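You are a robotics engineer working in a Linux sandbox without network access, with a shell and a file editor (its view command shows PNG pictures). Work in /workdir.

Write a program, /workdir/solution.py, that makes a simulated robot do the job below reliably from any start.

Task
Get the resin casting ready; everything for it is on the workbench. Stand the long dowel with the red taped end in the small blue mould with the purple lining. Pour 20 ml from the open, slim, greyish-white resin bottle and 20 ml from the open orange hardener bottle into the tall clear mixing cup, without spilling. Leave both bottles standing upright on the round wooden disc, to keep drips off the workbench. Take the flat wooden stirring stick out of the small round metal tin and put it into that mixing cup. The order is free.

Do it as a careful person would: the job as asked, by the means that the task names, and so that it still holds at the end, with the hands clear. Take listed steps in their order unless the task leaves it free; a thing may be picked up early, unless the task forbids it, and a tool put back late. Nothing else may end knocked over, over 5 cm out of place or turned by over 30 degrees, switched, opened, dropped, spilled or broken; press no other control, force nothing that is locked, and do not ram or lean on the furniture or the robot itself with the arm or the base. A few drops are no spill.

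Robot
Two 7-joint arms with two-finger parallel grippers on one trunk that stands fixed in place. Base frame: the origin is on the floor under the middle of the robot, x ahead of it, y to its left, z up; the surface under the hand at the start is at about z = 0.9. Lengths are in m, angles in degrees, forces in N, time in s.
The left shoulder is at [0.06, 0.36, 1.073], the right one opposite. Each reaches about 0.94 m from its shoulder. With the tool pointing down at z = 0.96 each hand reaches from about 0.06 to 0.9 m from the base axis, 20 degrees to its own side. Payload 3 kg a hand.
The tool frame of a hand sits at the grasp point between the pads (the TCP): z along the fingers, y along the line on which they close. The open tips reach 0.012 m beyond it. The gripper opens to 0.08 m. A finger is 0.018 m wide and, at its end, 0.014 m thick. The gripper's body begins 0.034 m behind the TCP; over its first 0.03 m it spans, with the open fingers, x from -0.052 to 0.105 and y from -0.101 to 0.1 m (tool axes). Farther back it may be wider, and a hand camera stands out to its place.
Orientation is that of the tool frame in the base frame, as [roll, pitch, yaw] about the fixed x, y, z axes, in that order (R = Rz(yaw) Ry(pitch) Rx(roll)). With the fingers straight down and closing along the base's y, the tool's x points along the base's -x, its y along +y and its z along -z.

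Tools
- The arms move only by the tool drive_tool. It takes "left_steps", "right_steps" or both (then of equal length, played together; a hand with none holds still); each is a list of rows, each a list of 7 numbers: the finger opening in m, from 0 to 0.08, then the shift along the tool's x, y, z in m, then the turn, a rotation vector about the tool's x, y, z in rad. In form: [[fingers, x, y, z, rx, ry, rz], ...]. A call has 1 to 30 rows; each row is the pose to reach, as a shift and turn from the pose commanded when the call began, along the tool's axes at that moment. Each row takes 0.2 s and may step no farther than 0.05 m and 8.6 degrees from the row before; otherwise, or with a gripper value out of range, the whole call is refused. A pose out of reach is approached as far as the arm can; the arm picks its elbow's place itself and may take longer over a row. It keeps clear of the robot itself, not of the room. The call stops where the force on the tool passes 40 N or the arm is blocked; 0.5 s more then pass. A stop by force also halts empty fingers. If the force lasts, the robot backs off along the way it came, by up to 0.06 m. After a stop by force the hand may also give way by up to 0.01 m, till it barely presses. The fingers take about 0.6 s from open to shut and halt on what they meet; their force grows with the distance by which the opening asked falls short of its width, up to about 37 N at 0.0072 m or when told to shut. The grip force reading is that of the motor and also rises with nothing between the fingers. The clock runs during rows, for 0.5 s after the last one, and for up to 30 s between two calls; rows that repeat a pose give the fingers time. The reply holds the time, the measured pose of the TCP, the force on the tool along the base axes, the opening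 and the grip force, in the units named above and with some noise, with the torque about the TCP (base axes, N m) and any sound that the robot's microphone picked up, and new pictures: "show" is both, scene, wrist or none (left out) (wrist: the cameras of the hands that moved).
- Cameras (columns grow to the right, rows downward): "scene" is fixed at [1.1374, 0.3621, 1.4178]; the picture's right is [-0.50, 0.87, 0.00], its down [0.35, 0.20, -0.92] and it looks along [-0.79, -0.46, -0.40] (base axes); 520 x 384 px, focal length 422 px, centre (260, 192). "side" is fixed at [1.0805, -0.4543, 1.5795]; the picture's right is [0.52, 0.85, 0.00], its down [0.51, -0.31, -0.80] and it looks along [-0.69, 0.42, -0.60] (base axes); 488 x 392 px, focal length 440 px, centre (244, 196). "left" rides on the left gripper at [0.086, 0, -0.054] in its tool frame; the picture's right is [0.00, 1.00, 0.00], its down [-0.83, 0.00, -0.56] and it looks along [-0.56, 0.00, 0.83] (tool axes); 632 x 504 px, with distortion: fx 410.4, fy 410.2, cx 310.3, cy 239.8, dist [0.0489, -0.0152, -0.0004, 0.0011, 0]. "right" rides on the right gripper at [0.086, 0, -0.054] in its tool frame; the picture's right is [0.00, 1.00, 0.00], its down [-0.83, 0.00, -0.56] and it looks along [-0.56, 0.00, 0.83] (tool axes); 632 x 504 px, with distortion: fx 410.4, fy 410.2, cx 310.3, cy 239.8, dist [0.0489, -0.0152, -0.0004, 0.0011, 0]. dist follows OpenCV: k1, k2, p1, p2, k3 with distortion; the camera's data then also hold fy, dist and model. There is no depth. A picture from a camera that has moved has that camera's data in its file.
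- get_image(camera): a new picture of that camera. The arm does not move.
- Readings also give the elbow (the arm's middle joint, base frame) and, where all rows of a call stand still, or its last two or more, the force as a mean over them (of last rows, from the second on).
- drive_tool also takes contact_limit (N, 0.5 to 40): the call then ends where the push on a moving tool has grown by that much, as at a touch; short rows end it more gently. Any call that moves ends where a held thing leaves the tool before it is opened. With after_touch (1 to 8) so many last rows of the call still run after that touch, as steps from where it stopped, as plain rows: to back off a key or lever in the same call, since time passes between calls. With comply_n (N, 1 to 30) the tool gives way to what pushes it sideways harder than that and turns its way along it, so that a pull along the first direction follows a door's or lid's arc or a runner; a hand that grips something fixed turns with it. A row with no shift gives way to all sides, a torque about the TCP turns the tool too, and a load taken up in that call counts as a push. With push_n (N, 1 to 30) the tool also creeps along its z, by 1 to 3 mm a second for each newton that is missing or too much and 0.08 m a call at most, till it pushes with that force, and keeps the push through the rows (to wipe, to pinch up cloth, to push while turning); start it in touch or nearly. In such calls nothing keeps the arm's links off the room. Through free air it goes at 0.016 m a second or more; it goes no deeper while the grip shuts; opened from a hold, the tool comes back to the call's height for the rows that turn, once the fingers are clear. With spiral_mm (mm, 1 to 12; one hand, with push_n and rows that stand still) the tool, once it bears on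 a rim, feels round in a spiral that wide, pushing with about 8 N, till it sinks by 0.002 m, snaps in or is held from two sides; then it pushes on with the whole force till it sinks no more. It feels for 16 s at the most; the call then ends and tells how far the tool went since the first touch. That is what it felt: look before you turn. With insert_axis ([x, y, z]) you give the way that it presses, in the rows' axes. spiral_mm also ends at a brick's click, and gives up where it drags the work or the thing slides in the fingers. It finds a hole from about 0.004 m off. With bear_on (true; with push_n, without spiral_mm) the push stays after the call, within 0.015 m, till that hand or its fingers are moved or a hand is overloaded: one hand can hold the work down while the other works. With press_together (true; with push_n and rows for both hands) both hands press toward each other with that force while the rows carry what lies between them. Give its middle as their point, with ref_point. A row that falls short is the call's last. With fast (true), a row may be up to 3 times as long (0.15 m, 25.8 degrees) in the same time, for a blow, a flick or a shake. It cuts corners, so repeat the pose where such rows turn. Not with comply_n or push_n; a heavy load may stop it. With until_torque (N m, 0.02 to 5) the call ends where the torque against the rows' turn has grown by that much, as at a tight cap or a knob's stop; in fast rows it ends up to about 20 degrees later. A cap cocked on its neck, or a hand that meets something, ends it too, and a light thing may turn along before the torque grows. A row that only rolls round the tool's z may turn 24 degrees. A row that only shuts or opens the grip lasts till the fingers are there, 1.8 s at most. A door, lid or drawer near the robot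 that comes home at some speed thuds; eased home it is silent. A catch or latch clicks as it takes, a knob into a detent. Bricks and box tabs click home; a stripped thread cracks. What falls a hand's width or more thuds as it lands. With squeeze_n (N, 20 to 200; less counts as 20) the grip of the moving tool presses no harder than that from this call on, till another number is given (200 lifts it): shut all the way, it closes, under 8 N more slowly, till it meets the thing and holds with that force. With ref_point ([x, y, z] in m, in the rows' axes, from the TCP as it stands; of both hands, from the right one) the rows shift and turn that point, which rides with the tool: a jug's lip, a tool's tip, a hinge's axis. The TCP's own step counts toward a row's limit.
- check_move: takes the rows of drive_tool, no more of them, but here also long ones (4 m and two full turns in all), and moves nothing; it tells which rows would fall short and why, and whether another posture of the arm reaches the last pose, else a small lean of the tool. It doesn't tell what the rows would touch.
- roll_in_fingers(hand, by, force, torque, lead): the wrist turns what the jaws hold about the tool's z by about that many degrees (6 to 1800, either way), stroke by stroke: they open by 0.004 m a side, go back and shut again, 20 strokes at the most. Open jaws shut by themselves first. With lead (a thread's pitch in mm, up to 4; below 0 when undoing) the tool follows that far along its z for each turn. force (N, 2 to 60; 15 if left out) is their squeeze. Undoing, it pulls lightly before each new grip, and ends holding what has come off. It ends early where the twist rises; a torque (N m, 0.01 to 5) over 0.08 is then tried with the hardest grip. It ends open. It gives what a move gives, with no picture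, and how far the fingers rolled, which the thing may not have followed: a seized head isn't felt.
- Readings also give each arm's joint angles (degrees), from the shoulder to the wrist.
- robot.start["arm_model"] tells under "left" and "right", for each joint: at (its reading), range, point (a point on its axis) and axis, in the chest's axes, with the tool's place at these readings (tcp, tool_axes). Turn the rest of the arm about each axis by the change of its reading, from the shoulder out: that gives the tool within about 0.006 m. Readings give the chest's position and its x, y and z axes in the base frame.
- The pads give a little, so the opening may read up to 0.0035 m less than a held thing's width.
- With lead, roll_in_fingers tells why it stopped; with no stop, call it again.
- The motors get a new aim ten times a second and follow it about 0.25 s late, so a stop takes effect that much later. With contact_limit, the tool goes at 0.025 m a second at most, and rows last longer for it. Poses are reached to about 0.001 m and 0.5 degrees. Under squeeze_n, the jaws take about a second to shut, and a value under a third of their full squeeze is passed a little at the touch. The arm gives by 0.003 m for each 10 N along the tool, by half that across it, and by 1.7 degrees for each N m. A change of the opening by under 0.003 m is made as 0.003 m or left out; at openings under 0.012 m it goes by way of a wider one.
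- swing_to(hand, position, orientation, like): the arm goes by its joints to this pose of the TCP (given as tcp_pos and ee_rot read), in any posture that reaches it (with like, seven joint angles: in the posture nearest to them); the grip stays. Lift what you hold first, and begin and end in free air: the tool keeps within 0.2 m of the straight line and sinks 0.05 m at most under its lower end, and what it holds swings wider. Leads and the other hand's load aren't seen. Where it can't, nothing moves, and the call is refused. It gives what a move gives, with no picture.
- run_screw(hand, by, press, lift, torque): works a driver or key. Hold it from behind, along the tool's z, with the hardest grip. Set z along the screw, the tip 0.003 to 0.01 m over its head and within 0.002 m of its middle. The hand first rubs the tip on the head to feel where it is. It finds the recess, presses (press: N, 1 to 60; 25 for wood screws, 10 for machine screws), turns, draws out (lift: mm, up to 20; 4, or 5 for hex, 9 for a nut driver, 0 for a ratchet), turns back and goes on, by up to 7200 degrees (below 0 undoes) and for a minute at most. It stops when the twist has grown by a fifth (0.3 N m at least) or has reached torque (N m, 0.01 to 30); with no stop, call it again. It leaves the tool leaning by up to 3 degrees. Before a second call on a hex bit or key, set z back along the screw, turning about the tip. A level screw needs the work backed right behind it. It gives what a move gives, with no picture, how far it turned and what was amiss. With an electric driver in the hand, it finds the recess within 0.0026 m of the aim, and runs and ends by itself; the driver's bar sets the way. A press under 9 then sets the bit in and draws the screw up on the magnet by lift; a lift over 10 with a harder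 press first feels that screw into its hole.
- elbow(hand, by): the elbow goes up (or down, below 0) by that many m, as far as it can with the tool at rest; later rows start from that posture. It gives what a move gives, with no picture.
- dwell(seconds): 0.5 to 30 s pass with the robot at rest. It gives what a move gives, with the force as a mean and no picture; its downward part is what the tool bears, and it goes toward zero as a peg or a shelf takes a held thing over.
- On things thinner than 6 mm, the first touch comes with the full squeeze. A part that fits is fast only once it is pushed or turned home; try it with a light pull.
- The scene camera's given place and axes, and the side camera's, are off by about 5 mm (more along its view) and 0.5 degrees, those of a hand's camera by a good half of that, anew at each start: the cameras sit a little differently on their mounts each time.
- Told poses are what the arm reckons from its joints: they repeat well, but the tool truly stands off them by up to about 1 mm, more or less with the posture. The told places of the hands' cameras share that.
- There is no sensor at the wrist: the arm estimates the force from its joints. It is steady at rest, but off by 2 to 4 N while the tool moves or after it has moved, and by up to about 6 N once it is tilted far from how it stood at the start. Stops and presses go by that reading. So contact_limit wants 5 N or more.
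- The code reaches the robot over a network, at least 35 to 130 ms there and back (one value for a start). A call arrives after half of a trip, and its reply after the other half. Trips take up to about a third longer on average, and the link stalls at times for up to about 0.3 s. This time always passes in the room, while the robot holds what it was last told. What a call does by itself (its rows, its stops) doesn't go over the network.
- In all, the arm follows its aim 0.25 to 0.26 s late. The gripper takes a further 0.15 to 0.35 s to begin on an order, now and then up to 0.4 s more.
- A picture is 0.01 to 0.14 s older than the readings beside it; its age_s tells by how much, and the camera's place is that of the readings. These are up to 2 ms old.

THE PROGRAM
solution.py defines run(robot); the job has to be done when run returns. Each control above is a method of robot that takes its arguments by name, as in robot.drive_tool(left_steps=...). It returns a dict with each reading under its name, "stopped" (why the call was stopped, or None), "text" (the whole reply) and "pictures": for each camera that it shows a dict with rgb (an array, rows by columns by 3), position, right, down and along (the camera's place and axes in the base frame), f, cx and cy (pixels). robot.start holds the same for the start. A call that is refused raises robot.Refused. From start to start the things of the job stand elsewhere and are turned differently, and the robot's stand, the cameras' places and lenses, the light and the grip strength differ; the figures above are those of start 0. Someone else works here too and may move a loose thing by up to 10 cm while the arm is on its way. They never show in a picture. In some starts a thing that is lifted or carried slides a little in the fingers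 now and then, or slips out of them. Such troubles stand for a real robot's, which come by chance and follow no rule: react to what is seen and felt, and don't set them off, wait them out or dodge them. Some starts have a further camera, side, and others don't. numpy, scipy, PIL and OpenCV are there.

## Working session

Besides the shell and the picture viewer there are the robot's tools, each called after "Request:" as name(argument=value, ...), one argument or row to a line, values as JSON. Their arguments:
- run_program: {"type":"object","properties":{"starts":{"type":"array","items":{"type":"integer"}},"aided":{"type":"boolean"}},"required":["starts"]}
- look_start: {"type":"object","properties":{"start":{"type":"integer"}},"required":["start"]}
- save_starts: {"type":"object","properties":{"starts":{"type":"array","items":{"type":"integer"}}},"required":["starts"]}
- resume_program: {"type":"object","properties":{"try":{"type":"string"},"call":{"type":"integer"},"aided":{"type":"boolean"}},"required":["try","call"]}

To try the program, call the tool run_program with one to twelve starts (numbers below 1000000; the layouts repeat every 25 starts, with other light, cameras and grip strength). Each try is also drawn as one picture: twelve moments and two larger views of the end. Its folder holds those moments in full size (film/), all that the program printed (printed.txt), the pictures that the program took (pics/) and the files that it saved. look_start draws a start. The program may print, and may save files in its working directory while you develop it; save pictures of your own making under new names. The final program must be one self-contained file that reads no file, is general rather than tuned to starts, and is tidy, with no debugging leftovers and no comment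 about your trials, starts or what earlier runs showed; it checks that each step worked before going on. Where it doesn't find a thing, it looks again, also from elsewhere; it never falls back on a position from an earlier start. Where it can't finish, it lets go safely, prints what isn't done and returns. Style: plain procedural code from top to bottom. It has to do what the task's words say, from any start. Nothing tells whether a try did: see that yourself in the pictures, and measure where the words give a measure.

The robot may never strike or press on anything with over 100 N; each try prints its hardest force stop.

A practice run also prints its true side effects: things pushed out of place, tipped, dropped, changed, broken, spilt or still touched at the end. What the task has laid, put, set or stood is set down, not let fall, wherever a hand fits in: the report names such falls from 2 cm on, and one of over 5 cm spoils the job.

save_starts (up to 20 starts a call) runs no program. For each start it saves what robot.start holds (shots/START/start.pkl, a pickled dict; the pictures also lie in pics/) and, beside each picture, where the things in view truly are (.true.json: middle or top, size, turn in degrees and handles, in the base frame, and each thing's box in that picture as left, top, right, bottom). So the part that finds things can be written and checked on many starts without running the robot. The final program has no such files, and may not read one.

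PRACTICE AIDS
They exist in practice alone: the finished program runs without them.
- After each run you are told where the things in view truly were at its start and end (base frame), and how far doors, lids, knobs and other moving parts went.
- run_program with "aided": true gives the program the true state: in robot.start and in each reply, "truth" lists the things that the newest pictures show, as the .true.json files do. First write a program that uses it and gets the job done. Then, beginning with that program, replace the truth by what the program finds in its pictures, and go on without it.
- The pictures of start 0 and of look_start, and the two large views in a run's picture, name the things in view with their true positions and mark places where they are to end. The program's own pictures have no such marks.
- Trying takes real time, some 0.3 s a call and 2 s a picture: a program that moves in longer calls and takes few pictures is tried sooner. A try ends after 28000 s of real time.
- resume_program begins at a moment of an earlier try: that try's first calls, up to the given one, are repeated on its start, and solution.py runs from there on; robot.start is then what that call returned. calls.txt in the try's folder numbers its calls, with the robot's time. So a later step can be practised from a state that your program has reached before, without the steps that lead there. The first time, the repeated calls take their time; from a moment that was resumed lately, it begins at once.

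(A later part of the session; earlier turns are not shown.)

View /workdir/runs/011_start10/film.png

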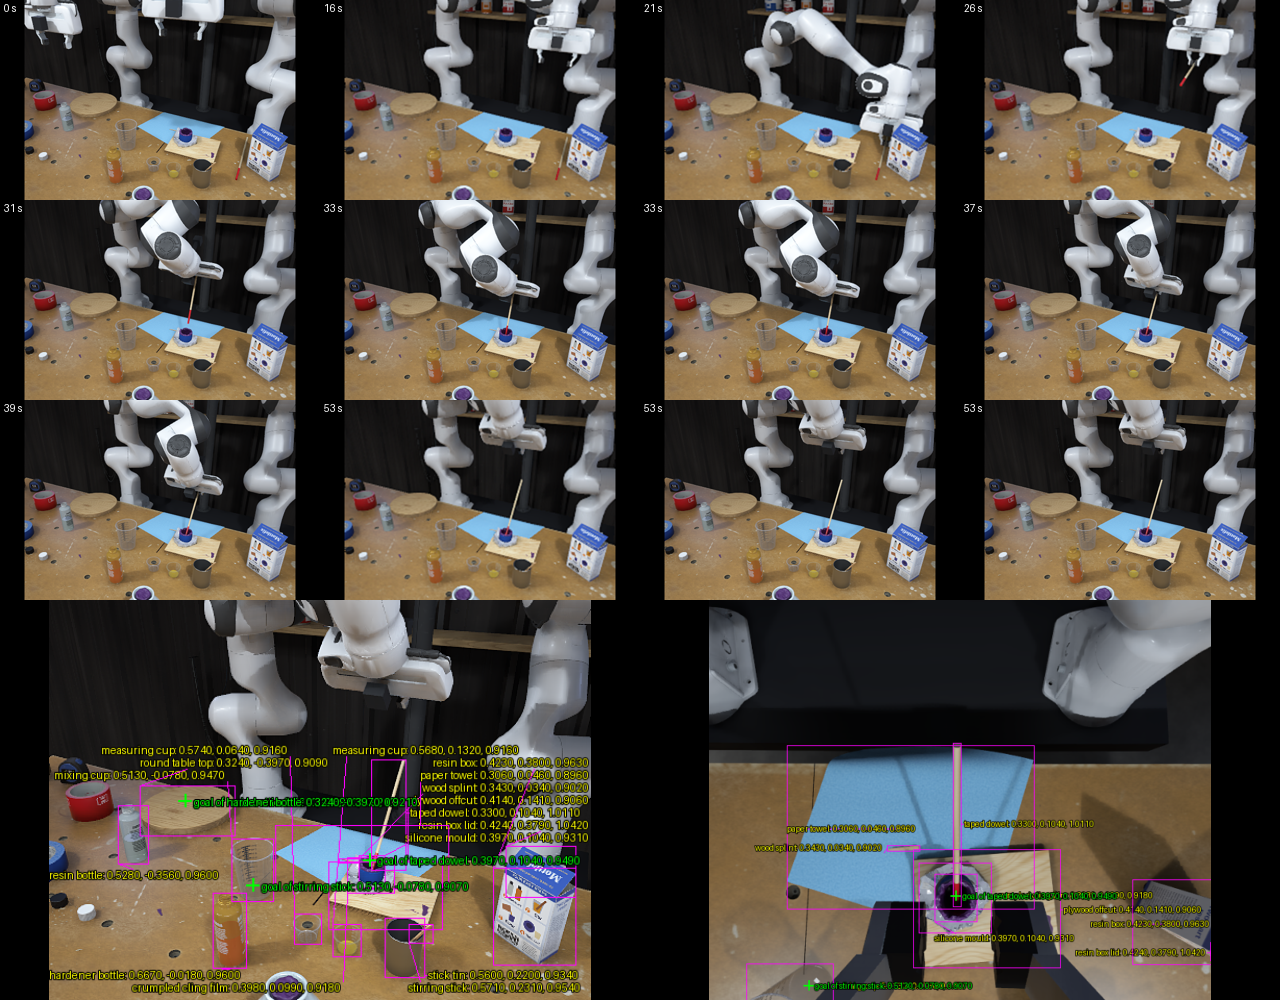

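```bash
cd /workdir; ls; wc -l src/*; cat src/p1*.py
```

```text
crops.py
dev
lay.py
mont.py
pics
runs
shots
solution.py
src
src_old1
start0
  126 src/p1_base.py
  140 src/p2_camera.py
  294 src/p3_find.py
  136 src/p4_plan.py
  225 src/p5_move.py
  358 src/p6_pour.py
  103 src/p7_rods.py
   57 src/p8_job.py
 1439 total
"""Get the resin casting ready.

Both hand cameras survey the workbench before each step, to find the things and to see what is done.
The right arm pours from each bottle, reading the amount off the level in the bottle, and stands it on the disc.
Then the stirring stick goes into the mixing cup and the dowel into the mould, with the free hand looking on.
Lengths are in m, angles in degrees and volumes in ml, unless a name or a comment says otherwise.
"""
from collections import Counter
from types import SimpleNamespace

import cv2
import numpy as np
from scipy import ndimage
from scipy.optimize import least_squares
from scipy.spatial import cKDTree
from scipy.spatial.transform import Rotation

BENCH = 0.9
WORK_AREA = (0.15, 0.95, -0.7, 0.7)
CELL = 0.005
HOVER, SURVEY_HEIGHT = 1.2, 1.28
CAMERA = np.array([0.086, 0.0, -0.054])
UP = np.array([0.0, 0.0, 1.0])
NOTHING = np.zeros((0, 3))
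HANDS = ('left', 'right')

# Sizes of the things. An outline lists (radius, height) of a round thing from its foot to its top.
BOTTLE = np.array([(0.019, 0.0), (0.021, 0.003), (0.021, 0.096), (0.0115, 0.105), (0.0115, 0.1195)])
CUP_RADIUS, CUP_HEIGHT = 0.0375, 0.0945
DISC_RADIUS, DISC_HEIGHT = 0.11, 0.018
TIN_RADIUS, TIN_HEIGHT = 0.027, 0.068
MOULD_RADIUS, MOULD_TOP = 0.024, 0.05
DOWEL_LENGTH, DOWEL_RADIUS, TAPE_LENGTH = 0.24, 0.0035, 0.05
STICK_LENGTH, STICK_WIDTH = 0.114, 0.01

# The least score at which a thing counts as found.
SURE = {'cup': 0.6, 'disc': 0.45, 'tin': 0.35, 'mould': 0.25, 'resin': 0.6, 'hardener': 0.55,
       'stick': 0.4, 'dowel': 0.3}

# Where the left hand takes its survey pictures, as (x, y, azimuth, pitch); the right hand mirrors it.
SURVEY = [(0.42, 0.52, 0, 110), (0.42, 0.32, 0, 110), (0.40, 0.10, 0, 110), (0.52, 0.05, 70, 90),
          (0.58, 0.05, 0, 90), (0.60, 0.25, 0, 90), (0.58, 0.45, 0, 90), (0.50, 0.45, -90, 90)]


# ---------------------------------------------------------------- geometry

def unit(v):
    v = np.asarray(v, float)
    return v / np.linalg.norm(v, axis=-1, keepdims=True)


def turn(axis, degrees):
    return cv2.Rodrigues(unit(axis) * np.radians(degrees))[0]


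def rotvec(matrix):
    return Rotation.from_matrix(matrix).as_rotvec()


def heading(azimuth):
    return np.array([np.cos(np.radians(azimuth)), np.sin(np.radians(azimuth)), 0.0])


def bearing(v):
    return np.degrees(np.arctan2(v[1], v[0]))


def at_height(xy, z):
    return np.array([xy[0], xy[1], z])


def aim(azimuth, pitch):
    """Tool axes with the fingers along azimuth, pitch below the level; under 90 the camera is underneath."""
    return turn(UP, azimuth) @ turn([0, 1, 0], pitch - 90) @ np.diag([-1.0, 1.0, -1.0])


def frame(position, axes):
    """A pose as a 4 x 4 matrix."""
    pose = np.eye(4)
    pose[:3, :3], pose[:3, 3] = axes, position
    return pose


def shifted(pose, by):
    return frame(pose[:3, 3] + by, pose[:3, :3])


def raised(pose, z):
    return frame(at_height(pose[:3, 3], z), pose[:3, :3])


def carried(pose, points):
    """Points given in a pose's own axes, in the axes in which that pose is given."""
    return np.asarray(points) @ pose[:3, :3].T + pose[:3, 3]


def gap(a, b):
    """The distance and the angle between two poses."""
    return np.linalg.norm(a[:3, 3] - b[:3, 3]), np.degrees(np.linalg.norm(rotvec(a[:3, :3].T @ b[:3, :3])))


def in_steps(path, length, angle):
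    """The poses that lead from a path's first pose through the others, in steps of at most this length and angle."""
    poses = []
    for a, b in zip(path, path[1:]):
        count = max(1, int(np.ceil(max(np.divide(gap(a, b), (length, angle))) - 1e-6)))
        shift, spin = b[:3, 3] - a[:3, 3], rotvec(a[:3, :3].T @ b[:3, :3])
        poses += [frame(a[:3, 3] + k * shift, a[:3, :3] @ cv2.Rodrigues(k * spin)[0]) for k in np.arange(1, count + 1) / count]
    return poses


def apart(a, b):
    """The distance between places as seen from above."""
    return np.linalg.norm((a - b)[..., :2], axis=-1)


def variants(middle, spans, counts):
    """All combinations of values that lie evenly within spans of the middle ones, as rows."""
    values = [np.linspace(m - s, m + s, n) for m, s, n in zip(middle, spans, counts)]
    return np.stack(np.meshgrid(*values), -1).reshape(-1, len(values))


def circle(centre, radius, count=72):
    a = np.linspace(0, 2 * np.pi, count, endpoint=False)
    return np.asarray(centre) + radius * np.stack([np.cos(a), np.sin(a), 0 * a], -1)
```

```bash
cd /workdir; cat src/p2*.py; cat src/p3*.py
```

```text
# ---------------------------------------------------------------- pictures

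def make_view(picture, opening, mount):
    """A hand camera's picture with its log colours and a mask that leaves out the fingers."""
    rows, cols = np.indices(picture['rgb'].shape[:2])
    f, cx, cy = picture['f'], picture['cx'], picture['cy']
    fingers = (rows > cy + 0.24 * f) & (np.abs(cols - cx) > f * (5 * opening - 0.08))
    view = {'rgb': picture['rgb'], 'free': (~fingers).astype(np.float32),
            'log': np.log(cv2.GaussianBlur(picture['rgb'].astype(np.float32), (0, 0), 0.7) + 6),
            'K': np.array([[f, 0, cx], [0, picture.get('fy', f), cy], [0, 0, 1]]),
            'dist': np.array(picture.get('dist', np.zeros(5)), float),
            'told': (np.array(picture['position']), np.stack([picture[k] for k in ('right', 'down', 'along')], -1))}
    view['eye'], view['axes'] = mounted(view, mount)
    return view


def mounted(view, mount):
    """The camera's place and axes, with the shift and turn by which it sits off its told place."""
    eye, axes = view['told']
    return eye + axes @ mount[:3], axes @ cv2.Rodrigues(mount[3:])[0]


def project(view, points):
    """Pixels of points; those far outside the field of view land outside the picture."""
    p = (np.asarray(points) - view['eye']) @ view['axes']
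    z = np.maximum(p[..., 2], 1e-4)
    x, y = np.clip(p[..., 0] / z, -1.3, 1.3), np.clip(p[..., 1] / z, -1.3, 1.3)
    k1, k2, p1, p2, k3 = view['dist']
    r = x * x + y * y
    g = 1 + r * (k1 + r * (k2 + r * k3))
    K = view['K']
    return np.stack([K[0, 2] + K[0, 0] * (x * g + 2 * p1 * x * y + p2 * (r + 2 * x * x)),
                     K[1, 2] + K[1, 1] * (y * g + p1 * (r + 2 * y * y) + 2 * p2 * x * y)], -1).astype(np.float32)


def hide(view, points):
    """Leave the part of a view that a thing with these points covers out of its mask."""
    cv2.fillConvexPoly(view['free'], cv2.convexHull(project(view, points).astype(np.int32)), 0)


def rays(view, pixels):
    """Directions, in the camera's axes, in which it sees these pixels."""
    xy = cv2.undistortPoints(np.asarray(pixels, float).reshape(-1, 1, 2), view['K'], view['dist'])[:, 0]
    return np.c_[xy, np.ones(len(xy))]


def on_plane(eye, directions, z):
    return eye + directions * ((z - eye[..., 2]) / directions[:, 2])[:, None]


def sample(image, pixels):
    """The image's values at an array of pixels of any shape; 0 outside the picture."""
    flat = pixels.reshape(-1, pixels.shape[-2], 2)
    values = cv2.remap(image, flat[..., 0], flat[..., 1], cv2.INTER_LINEAR)
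    return values.reshape(pixels.shape[:-1] + image.shape[2:])


def level_grid(area, step, z):
    """Points of a level plane over area = (x from, x to, y from, y to); rows go along x."""
    x, y = np.meshgrid(np.arange(area[0], area[1], step), np.arange(area[2], area[3], step), indexing='ij')
    return np.stack([x, y, np.full_like(x, z)], -1).astype(np.float32)


def around(xy, reach):
    return xy[0] - reach, xy[0] + reach, xy[1] - reach, xy[1] + reach


def bench_marks(view):
    """Stains and holes of the bench top: their places, descriptors and viewing rays."""
    grid = level_grid(WORK_AREA, 0.001, BENCH)
    pixels = project(view, grid)
    seen = cv2.erode((sample(view['free'], pixels) > 0.99).astype(np.uint8), np.ones((21, 21)))
    grey = view['log'].mean(-1)
    detail = sample(grey - cv2.GaussianBlur(grey, (0, 0), 12), pixels)
    points, descriptors = cv2.SIFT_create(600, contrastThreshold=0.03).detectAndCompute(
        np.clip(128 + 300 * detail, 0, 255).astype(np.uint8), seen)
    if len(points) < 2:
        return None
    places = np.array([(WORK_AREA[0] + 0.001 * k.pt[1], WORK_AREA[2] + 0.001 * k.pt[0], BENCH) for k in points])
    return places, descriptors, rays(view, project(view, places))


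def calibrate(views):
    """Find how a hand camera sits on its mount, so that all its views agree about the bench top."""
    marks = [bench_marks(view) for view in views]
    pairs = []
    for i, a in enumerate(marks):
        for j, b in enumerate(marks[:i]):
            if a is not None and b is not None:
                near = np.linalg.norm(a[0][:, None] - b[0][None], axis=-1) < 0.025
                pairs += [(i, j, a[2][m[0].queryIdx], b[2][m[0].trainIdx])
                          for m in cv2.BFMatcher().knnMatch(a[1], b[1], 1, mask=near.astype(np.uint8))
                          if m and m[0].distance < 200]
    if len(pairs) < 60:
        return np.zeros(6)
    first, second, rays_first, rays_second = (np.array(column) for column in zip(*pairs))
    spread = np.repeat([0.003, 0.005], 3)

    def misfit(x):
        eyes, axes = (np.array(column) for column in zip(*[mounted(view, x) for view in views]))
        a = on_plane(eyes[first], np.einsum('nij,nj->ni', axes[first], rays_first), BENCH)
        b = on_plane(eyes[second], np.einsum('nij,nj->ni', axes[second], rays_second), BENCH)
        return np.r_[(a - b)[:, :2].ravel(), 0.0005 * x / spread]

    x = np.zeros(6)
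    for scale in (0.003, 0.0007):
        x = least_squares(misfit, x, loss='cauchy', f_scale=scale, x_scale=spread).x
    #DEV
    r = np.linalg.norm(misfit(x)[:-6].reshape(-1, 2), axis=1); note(None, 'calib', len(r), (r < 0.001).sum(), np.median(r).round(5), (x * 1000).round(1))
    #END
    return x


def bench_colour(views):
    """The bench top's median log colour in these views of one camera."""
    grid = level_grid((0.28, 0.9, -0.5, 0.5), 0.01, BENCH)
    values = []
    for view in views:
        pixels = project(view, grid)
        values.append(sample(view['log'], pixels)[sample(view['free'], pixels) > 0.99])
    return np.median(np.vstack(values), 0)


def tint(view, bench):
    """Add brightness, red over green and green over blue, all reckoned from the bench top's."""
    colour = view['log'] - bench
    view['light'] = colour.mean(-1)
    view['red'] = colour[..., 0] - colour[..., 1]
    view['yellow'] = colour[..., 1] - colour[..., 2]


def above(value, low, high):
    """Rises from 0 at low to 1 at high."""
    return np.clip((value - low) / (high - low), 0, 1)


def blur(image, sigma):
    return cv2.GaussianBlur(image, (0, 0), sigma)


# ---------------------------------------------------------------- finding things

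def ring_kernel(radius, step, width):
    """Weights along a ring, and the ring's outward direction along rows and columns."""
    n = int((radius + 3 * width) / step) + 1
    rows, cols = np.mgrid[-n:n + 1, -n:n + 1] * step
    r = np.hypot(rows, cols) + 1e-9
    weight = np.exp(-0.5 * ((r - radius) / width) ** 2)
    return [(weight * k / weight.sum()).astype(np.float32) for k in (1, rows / r, cols / r)]


def ring_mean(image, radius, step, width=None):
    return cv2.filter2D(image, -1, ring_kernel(radius, step, width or 0.7 * step)[0], borderType=cv2.BORDER_CONSTANT)


def ring_edge(image, seen, radius, step, contrast):
    """From -1 to 1: how much of a ring round each point is an edge with the higher values outside."""
    image = blur(image, 0.7)
    slopes = np.gradient(image)
    size = np.hypot(*slopes) + contrast
    kernels = ring_kernel(radius, step, 0.7 * step)[1:]
    return sum(cv2.filter2D(s * seen / size, -1, k, borderType=cv2.BORDER_CONSTANT) for s, k in zip(slopes, kernels))


def cup_evidence(view, pixels, seen, step):
    """The cup's rim is a thin, bluish line."""
    blue = sample(-view['red'] - view['yellow'], pixels)
    line = np.tanh((blur(blue, 0.0007 / step) - blur(blue, 0.002 / step)) / 0.012) * seen
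    inner, rim, outer = (ring_mean(line, CUP_RADIUS + d, step) for d in (-0.003, 0, 0.003))
    return rim - np.maximum(inner, outer)


def disc_evidence(view, pixels, seen, step):
    """The disc's top is lighter than its side and its shadow."""
    return -ring_edge(sample(view['light'], pixels), seen, DISC_RADIUS - 0.001, step, 0.02)


def tin_evidence(view, pixels, seen, step):
    """The tin's mouth is dark and colourless."""
    dark = sample(above(view['light'], -0.8, -1.2) * above(view['yellow'], -0.6, -0.45), pixels) * seen
    edge = ring_edge(sample(view['light'], pixels), seen, TIN_RADIUS - 0.001, step, 0.05)
    return np.maximum(edge, 0) * ring_mean(dark, 0.017, step, 0.004)


def mould_evidence(view, pixels, seen, step):
    """The mould's lining is a purple ring round a dark hole."""
    purple = sample(above(view['yellow'], -0.5, -0.7) * above(view['red'], -0.05, 0.1), pixels) * seen
    dark = sample(above(view['light'], -0.6, -1.1), pixels) * seen
    ring = ring_mean(purple, 0.0205, step, 0.002) - ring_mean(purple, 0.028, step, 0.002)
    return ring * ring_mean(dark, 0.005, step, 0.003)


RINGS = {'cup': (cup_evidence, (CUP_RADIUS, CUP_HEIGHT), 0.001),
         'disc': (disc_evidence, (DISC_RADIUS, DISC_HEIGHT), 0.0015),
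         'tin': (tin_evidence, (TIN_RADIUS, TIN_HEIGHT), 0.001),
         'mould': (mould_evidence, (MOULD_RADIUS, MOULD_TOP - 0.002), 0.001)}


def best_place(total, weight, grid, least):
    """The place with the best mean evidence, and that evidence; a place seen less than least times scores lower."""
    score = total / np.maximum(weight, least)
    place = grid[np.unravel_index(np.argmax(score), score.shape)]
    return at_height(place, BENCH).astype(float), float(score.max())


def find_ring(name, views, area, least):
    """The foot of a round thing, found by the ring that its top makes at its own height."""
    evidence, (radius, height), step = RINGS[name]
    grid = level_grid(np.add(area, np.array([-1, 1, -1, 1]) * radius), step, BENCH + height)
    total, weight = np.zeros((2,) + grid.shape[:2])
    for view in views:
        pixels = project(view, grid)
        seen = cv2.erode((sample(view['free'], pixels) > 0.99).astype(np.float32), np.ones((7, 7)))
        if min(seen.any(0).sum(), seen.any(1).sum()) > 5:
            box = ndimage.find_objects(seen.astype(int))[0]
            total[box] += evidence(view, pixels[box], seen[box], step)
            weight[box] += ring_mean(seen[box], radius, step)
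    inner = (slice(int(radius / step), -int(radius / step)),) * 2
    return best_place(total[inner], weight[inner], grid[inner], least)


def bottle_cue(name, view):
    """From 0 to 1 for each pixel: how much it looks like the lower part of that bottle."""
    red, yellow = view['red'], view['yellow']
    if name == 'resin':
        return above(red, -0.11, -0.18) * above(red, -0.45, -0.35) * above(yellow, -0.12, -0.2) * above(yellow, -0.6, -0.45)
    return above(red, 0.1, 0.22) * above(red, 0.95, 0.75) * above(yellow, -0.15, 0.0)


def find_bottle(name, views, area, least, ground):
    """The foot of a slim upright column of the bottle's colour, with other colours beside and before it."""
    grid = level_grid(area, 0.003, ground)
    heights = (0.01, 0.03, 0.05, 0.07, 0.09) if name == 'resin' else (0.008, 0.018, 0.028)
    total, weight = np.zeros((2,) + grid.shape[:2])
    for view in views:
        cue = blur(bottle_cue(name, view), 1.0)
        front = unit((view['eye'] - grid) * [1, 1, 0] + 1e-6)
        side = np.cross(front, UP)

        def shade(across, forward, levels):
            return np.mean([sample(cue, project(view, grid + across * side + forward * front + h * UP)) for h in levels], 0)

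        seen = np.prod([sample(view['free'], project(view, grid + h * UP)) for h in (heights[0], heights[-1])], 0)
        inside = (shade(0.013, 0, heights) + shade(-0.013, 0, heights) + shade(0, 0.014, heights[:1])) / 3
        outside = (shade(0.028, 0, heights[::2]) + shade(-0.028, 0, heights[::2]) + shade(0, 0.03, [0])) / 3
        total += seen * (inside - 1.2 * outside)
        weight += seen
    foot, score = best_place(total, weight, grid, least)
    return fit_bottle(name, views, at_height(foot, ground)), score


def bottle_outline(foot, axis, eye, radius, heights):
    """Points on the outline of a bottle's body as seen from eye, and the outward direction at each.

    foot and axis may hold many poses. The points go up both sides, then along the front of the foot."""
    foot, axis = foot[..., None, :], axis[..., None, :]
    offset = eye - foot
    front = offset - (offset * axis).sum(-1, keepdims=True) * axis
    graze = np.arccos(np.minimum(radius / np.linalg.norm(front, axis=-1, keepdims=True), 1))
    front = unit(front)
    side = np.cross(axis, front)
    share = np.r_[np.ones(len(heights)), -np.ones(len(heights)), np.linspace(-0.7, 0.7, 9)][:, None]
    level = np.r_[heights, heights, np.full(9, 0.0012)][:, None]
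    on_foot = (np.abs(share) < 1)
    radial = np.cos(share * graze) * front + np.sin(share * graze) * side
    points = foot + level * axis + (radius - 0.0008 * on_foot) * radial
    out = unit(np.cross(np.where(on_foot, np.cross(axis, radial), axis), points - eye))
    return points, out * np.sign((out * (radial - on_foot * axis)).sum(-1, keepdims=True))


def outline_fit(name, view, foot, axis, width):
    """For each point of a bottle's outline: how clear its edge is in the picture, and whether it is in view."""
    if name == 'resin':
        image, radius, heights = -view['red'] - view['yellow'], BOTTLE[1, 0], np.linspace(0.006, 0.07, 12)
    else:
        image, radius, heights = view['red'] + 0.5 * view['yellow'], BOTTLE[1, 0] - 0.0005, np.linspace(0.005, 0.035, 12)
    points, out = bottle_outline(foot, axis, view['eye'], radius, heights)
    out = out * width * np.linalg.norm(points - view['eye'], axis=-1, keepdims=True) / view['K'][0, 0]
    inner, outer = project(view, points - out), project(view, points + out)
    image = blur(image, 0.5 * width)
    seen = (sample(view['free'], inner) > 0.99) & (sample(view['free'], outer) > 0.99)
    return np.tanh((sample(image, inner) - sample(image, outer)) / 0.25) * seen, seen


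def fit_bottle(name, views, foot):
    """Refine a standing bottle's place by its outline."""
    for reach, width in ((0.008, 3.0), (0.002, 1.5)):
        feet = level_grid(around(foot, reach), reach / 6, foot[2]).reshape(-1, 3)
        score = sum(outline_fit(name, view, feet, UP[None], width)[0].mean(-1) for view in views)
        foot = feet[np.argmax(score)].astype(float)
    return foot


def find(name, views, area, ground=BENCH):
    """The foot of one of the round things and how sure that is, from 0 to 1."""
    least = min(2.5, 0.8 * len(views))
    return find_ring(name, views, area, least) if name in RINGS else find_bottle(name, views, area, least, ground)


def strip(view, image, starts, ends, shares, offset):
    """The image along segments and to either side of them by offset, and which of these points are in view."""
    points = starts[:, None] + shares[:, None] * (ends - starts)[:, None]
    side = offset * unit(np.cross((ends - starts)[:, None], points - view['eye']))
    pixels = [project(view, points + k * side) for k in (0, -1, 1)]
    return *(sample(image, p) for p in pixels), sample(view['free'], pixels[0]) > 0.99


def tape_cue(view):
    return above(view['red'], 0.3, 0.7) * above(view['yellow'], 0.0, -0.15)


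def dowel_fit(views, tips, ends):
    """For segments from the taped tip to the bare end: how well the tape and the bare wood show along them."""
    taped = TAPE_LENGTH / DOWEL_LENGTH
    tape, tape_seen, wood, wood_seen = np.zeros((4, len(tips)))
    for view in views:
        red = tape_cue(view)
        mid, left, right, seen = strip(view, red, tips, ends, np.linspace(0.005, taped - 0.005, 10), 0.008)
        beyond = strip(view, red, tips, ends, np.array([-0.02, -0.01, taped + 0.01, taped + 0.02]), 0.008)[0]
        tape += ((mid - np.maximum(left, right) - 0.5 * beyond.mean(-1, keepdims=True)) * seen).mean(-1)
        tape_seen += seen.mean(-1)
        pale = blur(view['light'] - view['red'] - view['yellow'], 1.0)
        mid, left, right, seen = strip(view, pale, tips, ends, np.linspace(taped + 0.02, 0.99, 24), 0.005)
        wood += (np.tanh((mid - 0.5 * (left + right) - 0.5 * np.abs(left - right)) / 0.3) * seen).mean(-1)
        wood_seen += seen.mean(-1)
    least = min(1.5, 0.8 * len(views))
    return tape / np.maximum(tape_seen, least), wood / np.maximum(wood_seen, least)


def find_dowel(views):
    """The taped tip and the bare end of the dowel where it lies, and how sure that is."""
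    grid = level_grid(WORK_AREA, 0.002, BENCH + DOWEL_RADIUS)
    reds, seens = zip(*[(sample(tape_cue(v), p), sample(v['free'], p)) for v in views for p in [project(v, grid)]])
    labels, count = ndimage.label(np.sum(np.multiply(reds, seens), 0) > 0.3 * np.maximum(np.sum(seens, 0), 1))
    best = (None, None, 0.0)
    for label in range(1, count + 1):
        blob = grid[labels == label]
        if not 25 < len(blob) < 300:
            continue
        ways = np.array([heading(a) for a in np.arange(0, 360, 0.5)])
        tips = blob.mean(0) - 0.5 * TAPE_LENGTH * ways
        k = np.argmax(np.sum(dowel_fit(views, tips, tips + DOWEL_LENGTH * ways), 0))
        tip, way = tips[k], ways[k]
        for reach in (0.006, 0.002):
            ahead, near, far = variants([0] * 3, [reach] * 3, [9] * 3).T[..., None]
            side = np.cross(UP, way)
            tips, ways = tip + ahead * way + near * side, unit(DOWEL_LENGTH * way + (far - near) * side)
            tape, wood = dowel_fit(views, tips, tips + DOWEL_LENGTH * ways)
            k = np.argmax(tape + wood)
            tip, way = tips[k], ways[k]
        if min(tape[k], wood[k]) > best[2]:
            best = (tip, tip + DOWEL_LENGTH * way, min(tape[k], wood[k]))
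    return best


def stick_fit(views, feet, ways, facing):
    """For sticks with a flat face toward facing: how clear the edges are of the half that is away from the foot."""
    across = unit(np.cross(ways, facing))[:, None]
    line = feet[:, None] + np.linspace(0.06, STICK_LENGTH - 0.006, 10)[:, None] * ways[:, None]
    tip = (feet + STICK_LENGTH * ways)[:, None]
    edges = np.concatenate([line + 0.5 * STICK_WIDTH * across, line - 0.5 * STICK_WIDTH * across, tip, tip], 1)
    out = np.concatenate([across.repeat(10, 1), -across.repeat(10, 1), ways[:, None].repeat(2, 1)], 1)
    total, weight = np.zeros((2, len(feet)))
    for view in views:
        inner, outer = project(view, edges - 0.0015 * out), project(view, edges + 0.0015 * out)
        wood = above(sample(view['light'], inner), -1.1, -0.8) * above(sample(view['yellow'], inner), -0.3, -0.2)
        step = np.linalg.norm(sample(view['log'], inner) - sample(view['log'], outer), axis=-1)
        seen = (sample(view['free'], inner) > 0.99) & (sample(view['free'], outer) > 0.99)
        total += (np.tanh(step / 0.25) * wood * seen).mean(-1)
        weight += seen.mean(-1)
    return total / np.maximum(weight, min(1.5, 0.8 * len(views)))


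def find_stick(views, holder, radius, height):
    """The foot and direction of the stick that leans in a round holder, and how sure that is."""
    best = np.array([180.0, 0.0, 68.0])
    for spans, counts in (((180, 30, 18), (91, 7, 10)), ((4, 10, 4), (9, 9, 9))):
        tries = variants(best, spans, counts)
        on_rim, skew, slope = np.radians(np.minimum(tries, [720, 90, 89])).T
        rests = holder + np.stack([np.cos(on_rim), np.sin(on_rim), 0 * slope], -1) * (radius - 0.003) + height * UP
        ways = np.stack([np.cos(on_rim + skew) * np.cos(slope), np.sin(on_rim + skew) * np.cos(slope), np.sin(slope)], -1)
        feet = rests - ways * (height - 0.004) / ways[:, 2:]
        score = stick_fit(views, feet, ways, UP) * (apart(feet, holder) < radius)
        k = np.argmax(score)
        best = tries[k]
    return feet[k], ways[k], float(score[k])


def find_standing_dowel(views, mould):
    """The tip and the upper end of the dowel where it leans in the mould, and how sure that is."""
    best = np.array([180.0, 25.0, 0.0, 0.0])
    for spans, counts in (((180, 24, 0, 0), (181, 25, 1, 1)), ((4, 4, 0.006, 0.006), (9, 9, 5, 5))):
        tries = variants(best, spans, counts)
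        azimuth, lean = np.radians(tries[:, :2]).T
        ways = np.stack([np.cos(azimuth) * np.sin(lean), np.sin(azimuth) * np.sin(lean), np.cos(lean)], -1)
        tips = mould + np.c_[tries[:, 2:], np.full(len(tries), 0.033)] - 0.018 * ways
        score = dowel_fit(views, tips, tips + DOWEL_LENGTH * ways)[1]
        k = np.argmax(score)
        best = tries[k]
    return tips[k], tips[k] + DOWEL_LENGTH * ways[k], float(score[k])


def ground_cues(view):
    """Masks of the pixels that show the bench top's wood, and of those that show it or blue paper on it."""
    red, yellow, light = view['red'], view['yellow'], view['light']
    wood = (np.abs(red - 0.01) < 0.14) & (np.abs(yellow - 0.06) < 0.24) & (light > -0.9)
    glare = (np.abs(red) < 0.12) & (yellow > -0.24) & (yellow < 0) & (light > 0.1)
    paper = (np.abs(red + 0.52) < 0.1) & (np.abs(yellow + 0.47) < 0.1) & (light > -0.4)
    return [cv2.morphologyEx(mask.astype(np.float32), cv2.MORPH_OPEN, np.ones((7, 7))) * view['free']
            for mask in (wood | glare, wood | glare | paper)]


def find_clutter(views):
    """Points that fill what stands on the bench: a place is empty where some view looks through it onto the ground."""
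    floor = level_grid(WORK_AREA, CELL, BENCH)
    woods, grounds = zip(*[ground_cues(view) for view in views])
    bare = np.sum([sample(wood, project(view, floor)) for view, wood in zip(views, woods)], 0) > 1.5
    outline = cv2.convexHull(cv2.findNonZero(ndimage.binary_opening(bare, iterations=3).astype(np.uint8)))
    bench = cv2.erode(cv2.fillConvexPoly(np.zeros(bare.shape, np.float32), outline, 1), np.ones((5, 5)))
    points, rising = [], bench > 0
    for height in np.arange(0.02, 0.17, 0.01):
        grid = floor + height * UP
        empty, seen = np.zeros((2,) + bare.shape)
        for view, ground in zip(views, grounds):
            pixels = project(view, grid)
            behind = grid + (grid - view['eye']) * height / (view['eye'][2] - BENCH - height)
            cells = ((behind - floor[0, 0])[..., 1::-1] / CELL).astype(np.float32)
            empty += sample(ground, pixels)
            seen += sample(view['free'], pixels) * sample(bench, cells)
        filled = rising & (seen > (0.5 if points else 1.5)) & (empty < 0.5)
        points.append(grid[filled])
        rising = ndimage.binary_dilation(filled, iterations=2)
    return np.vstack(points)
```

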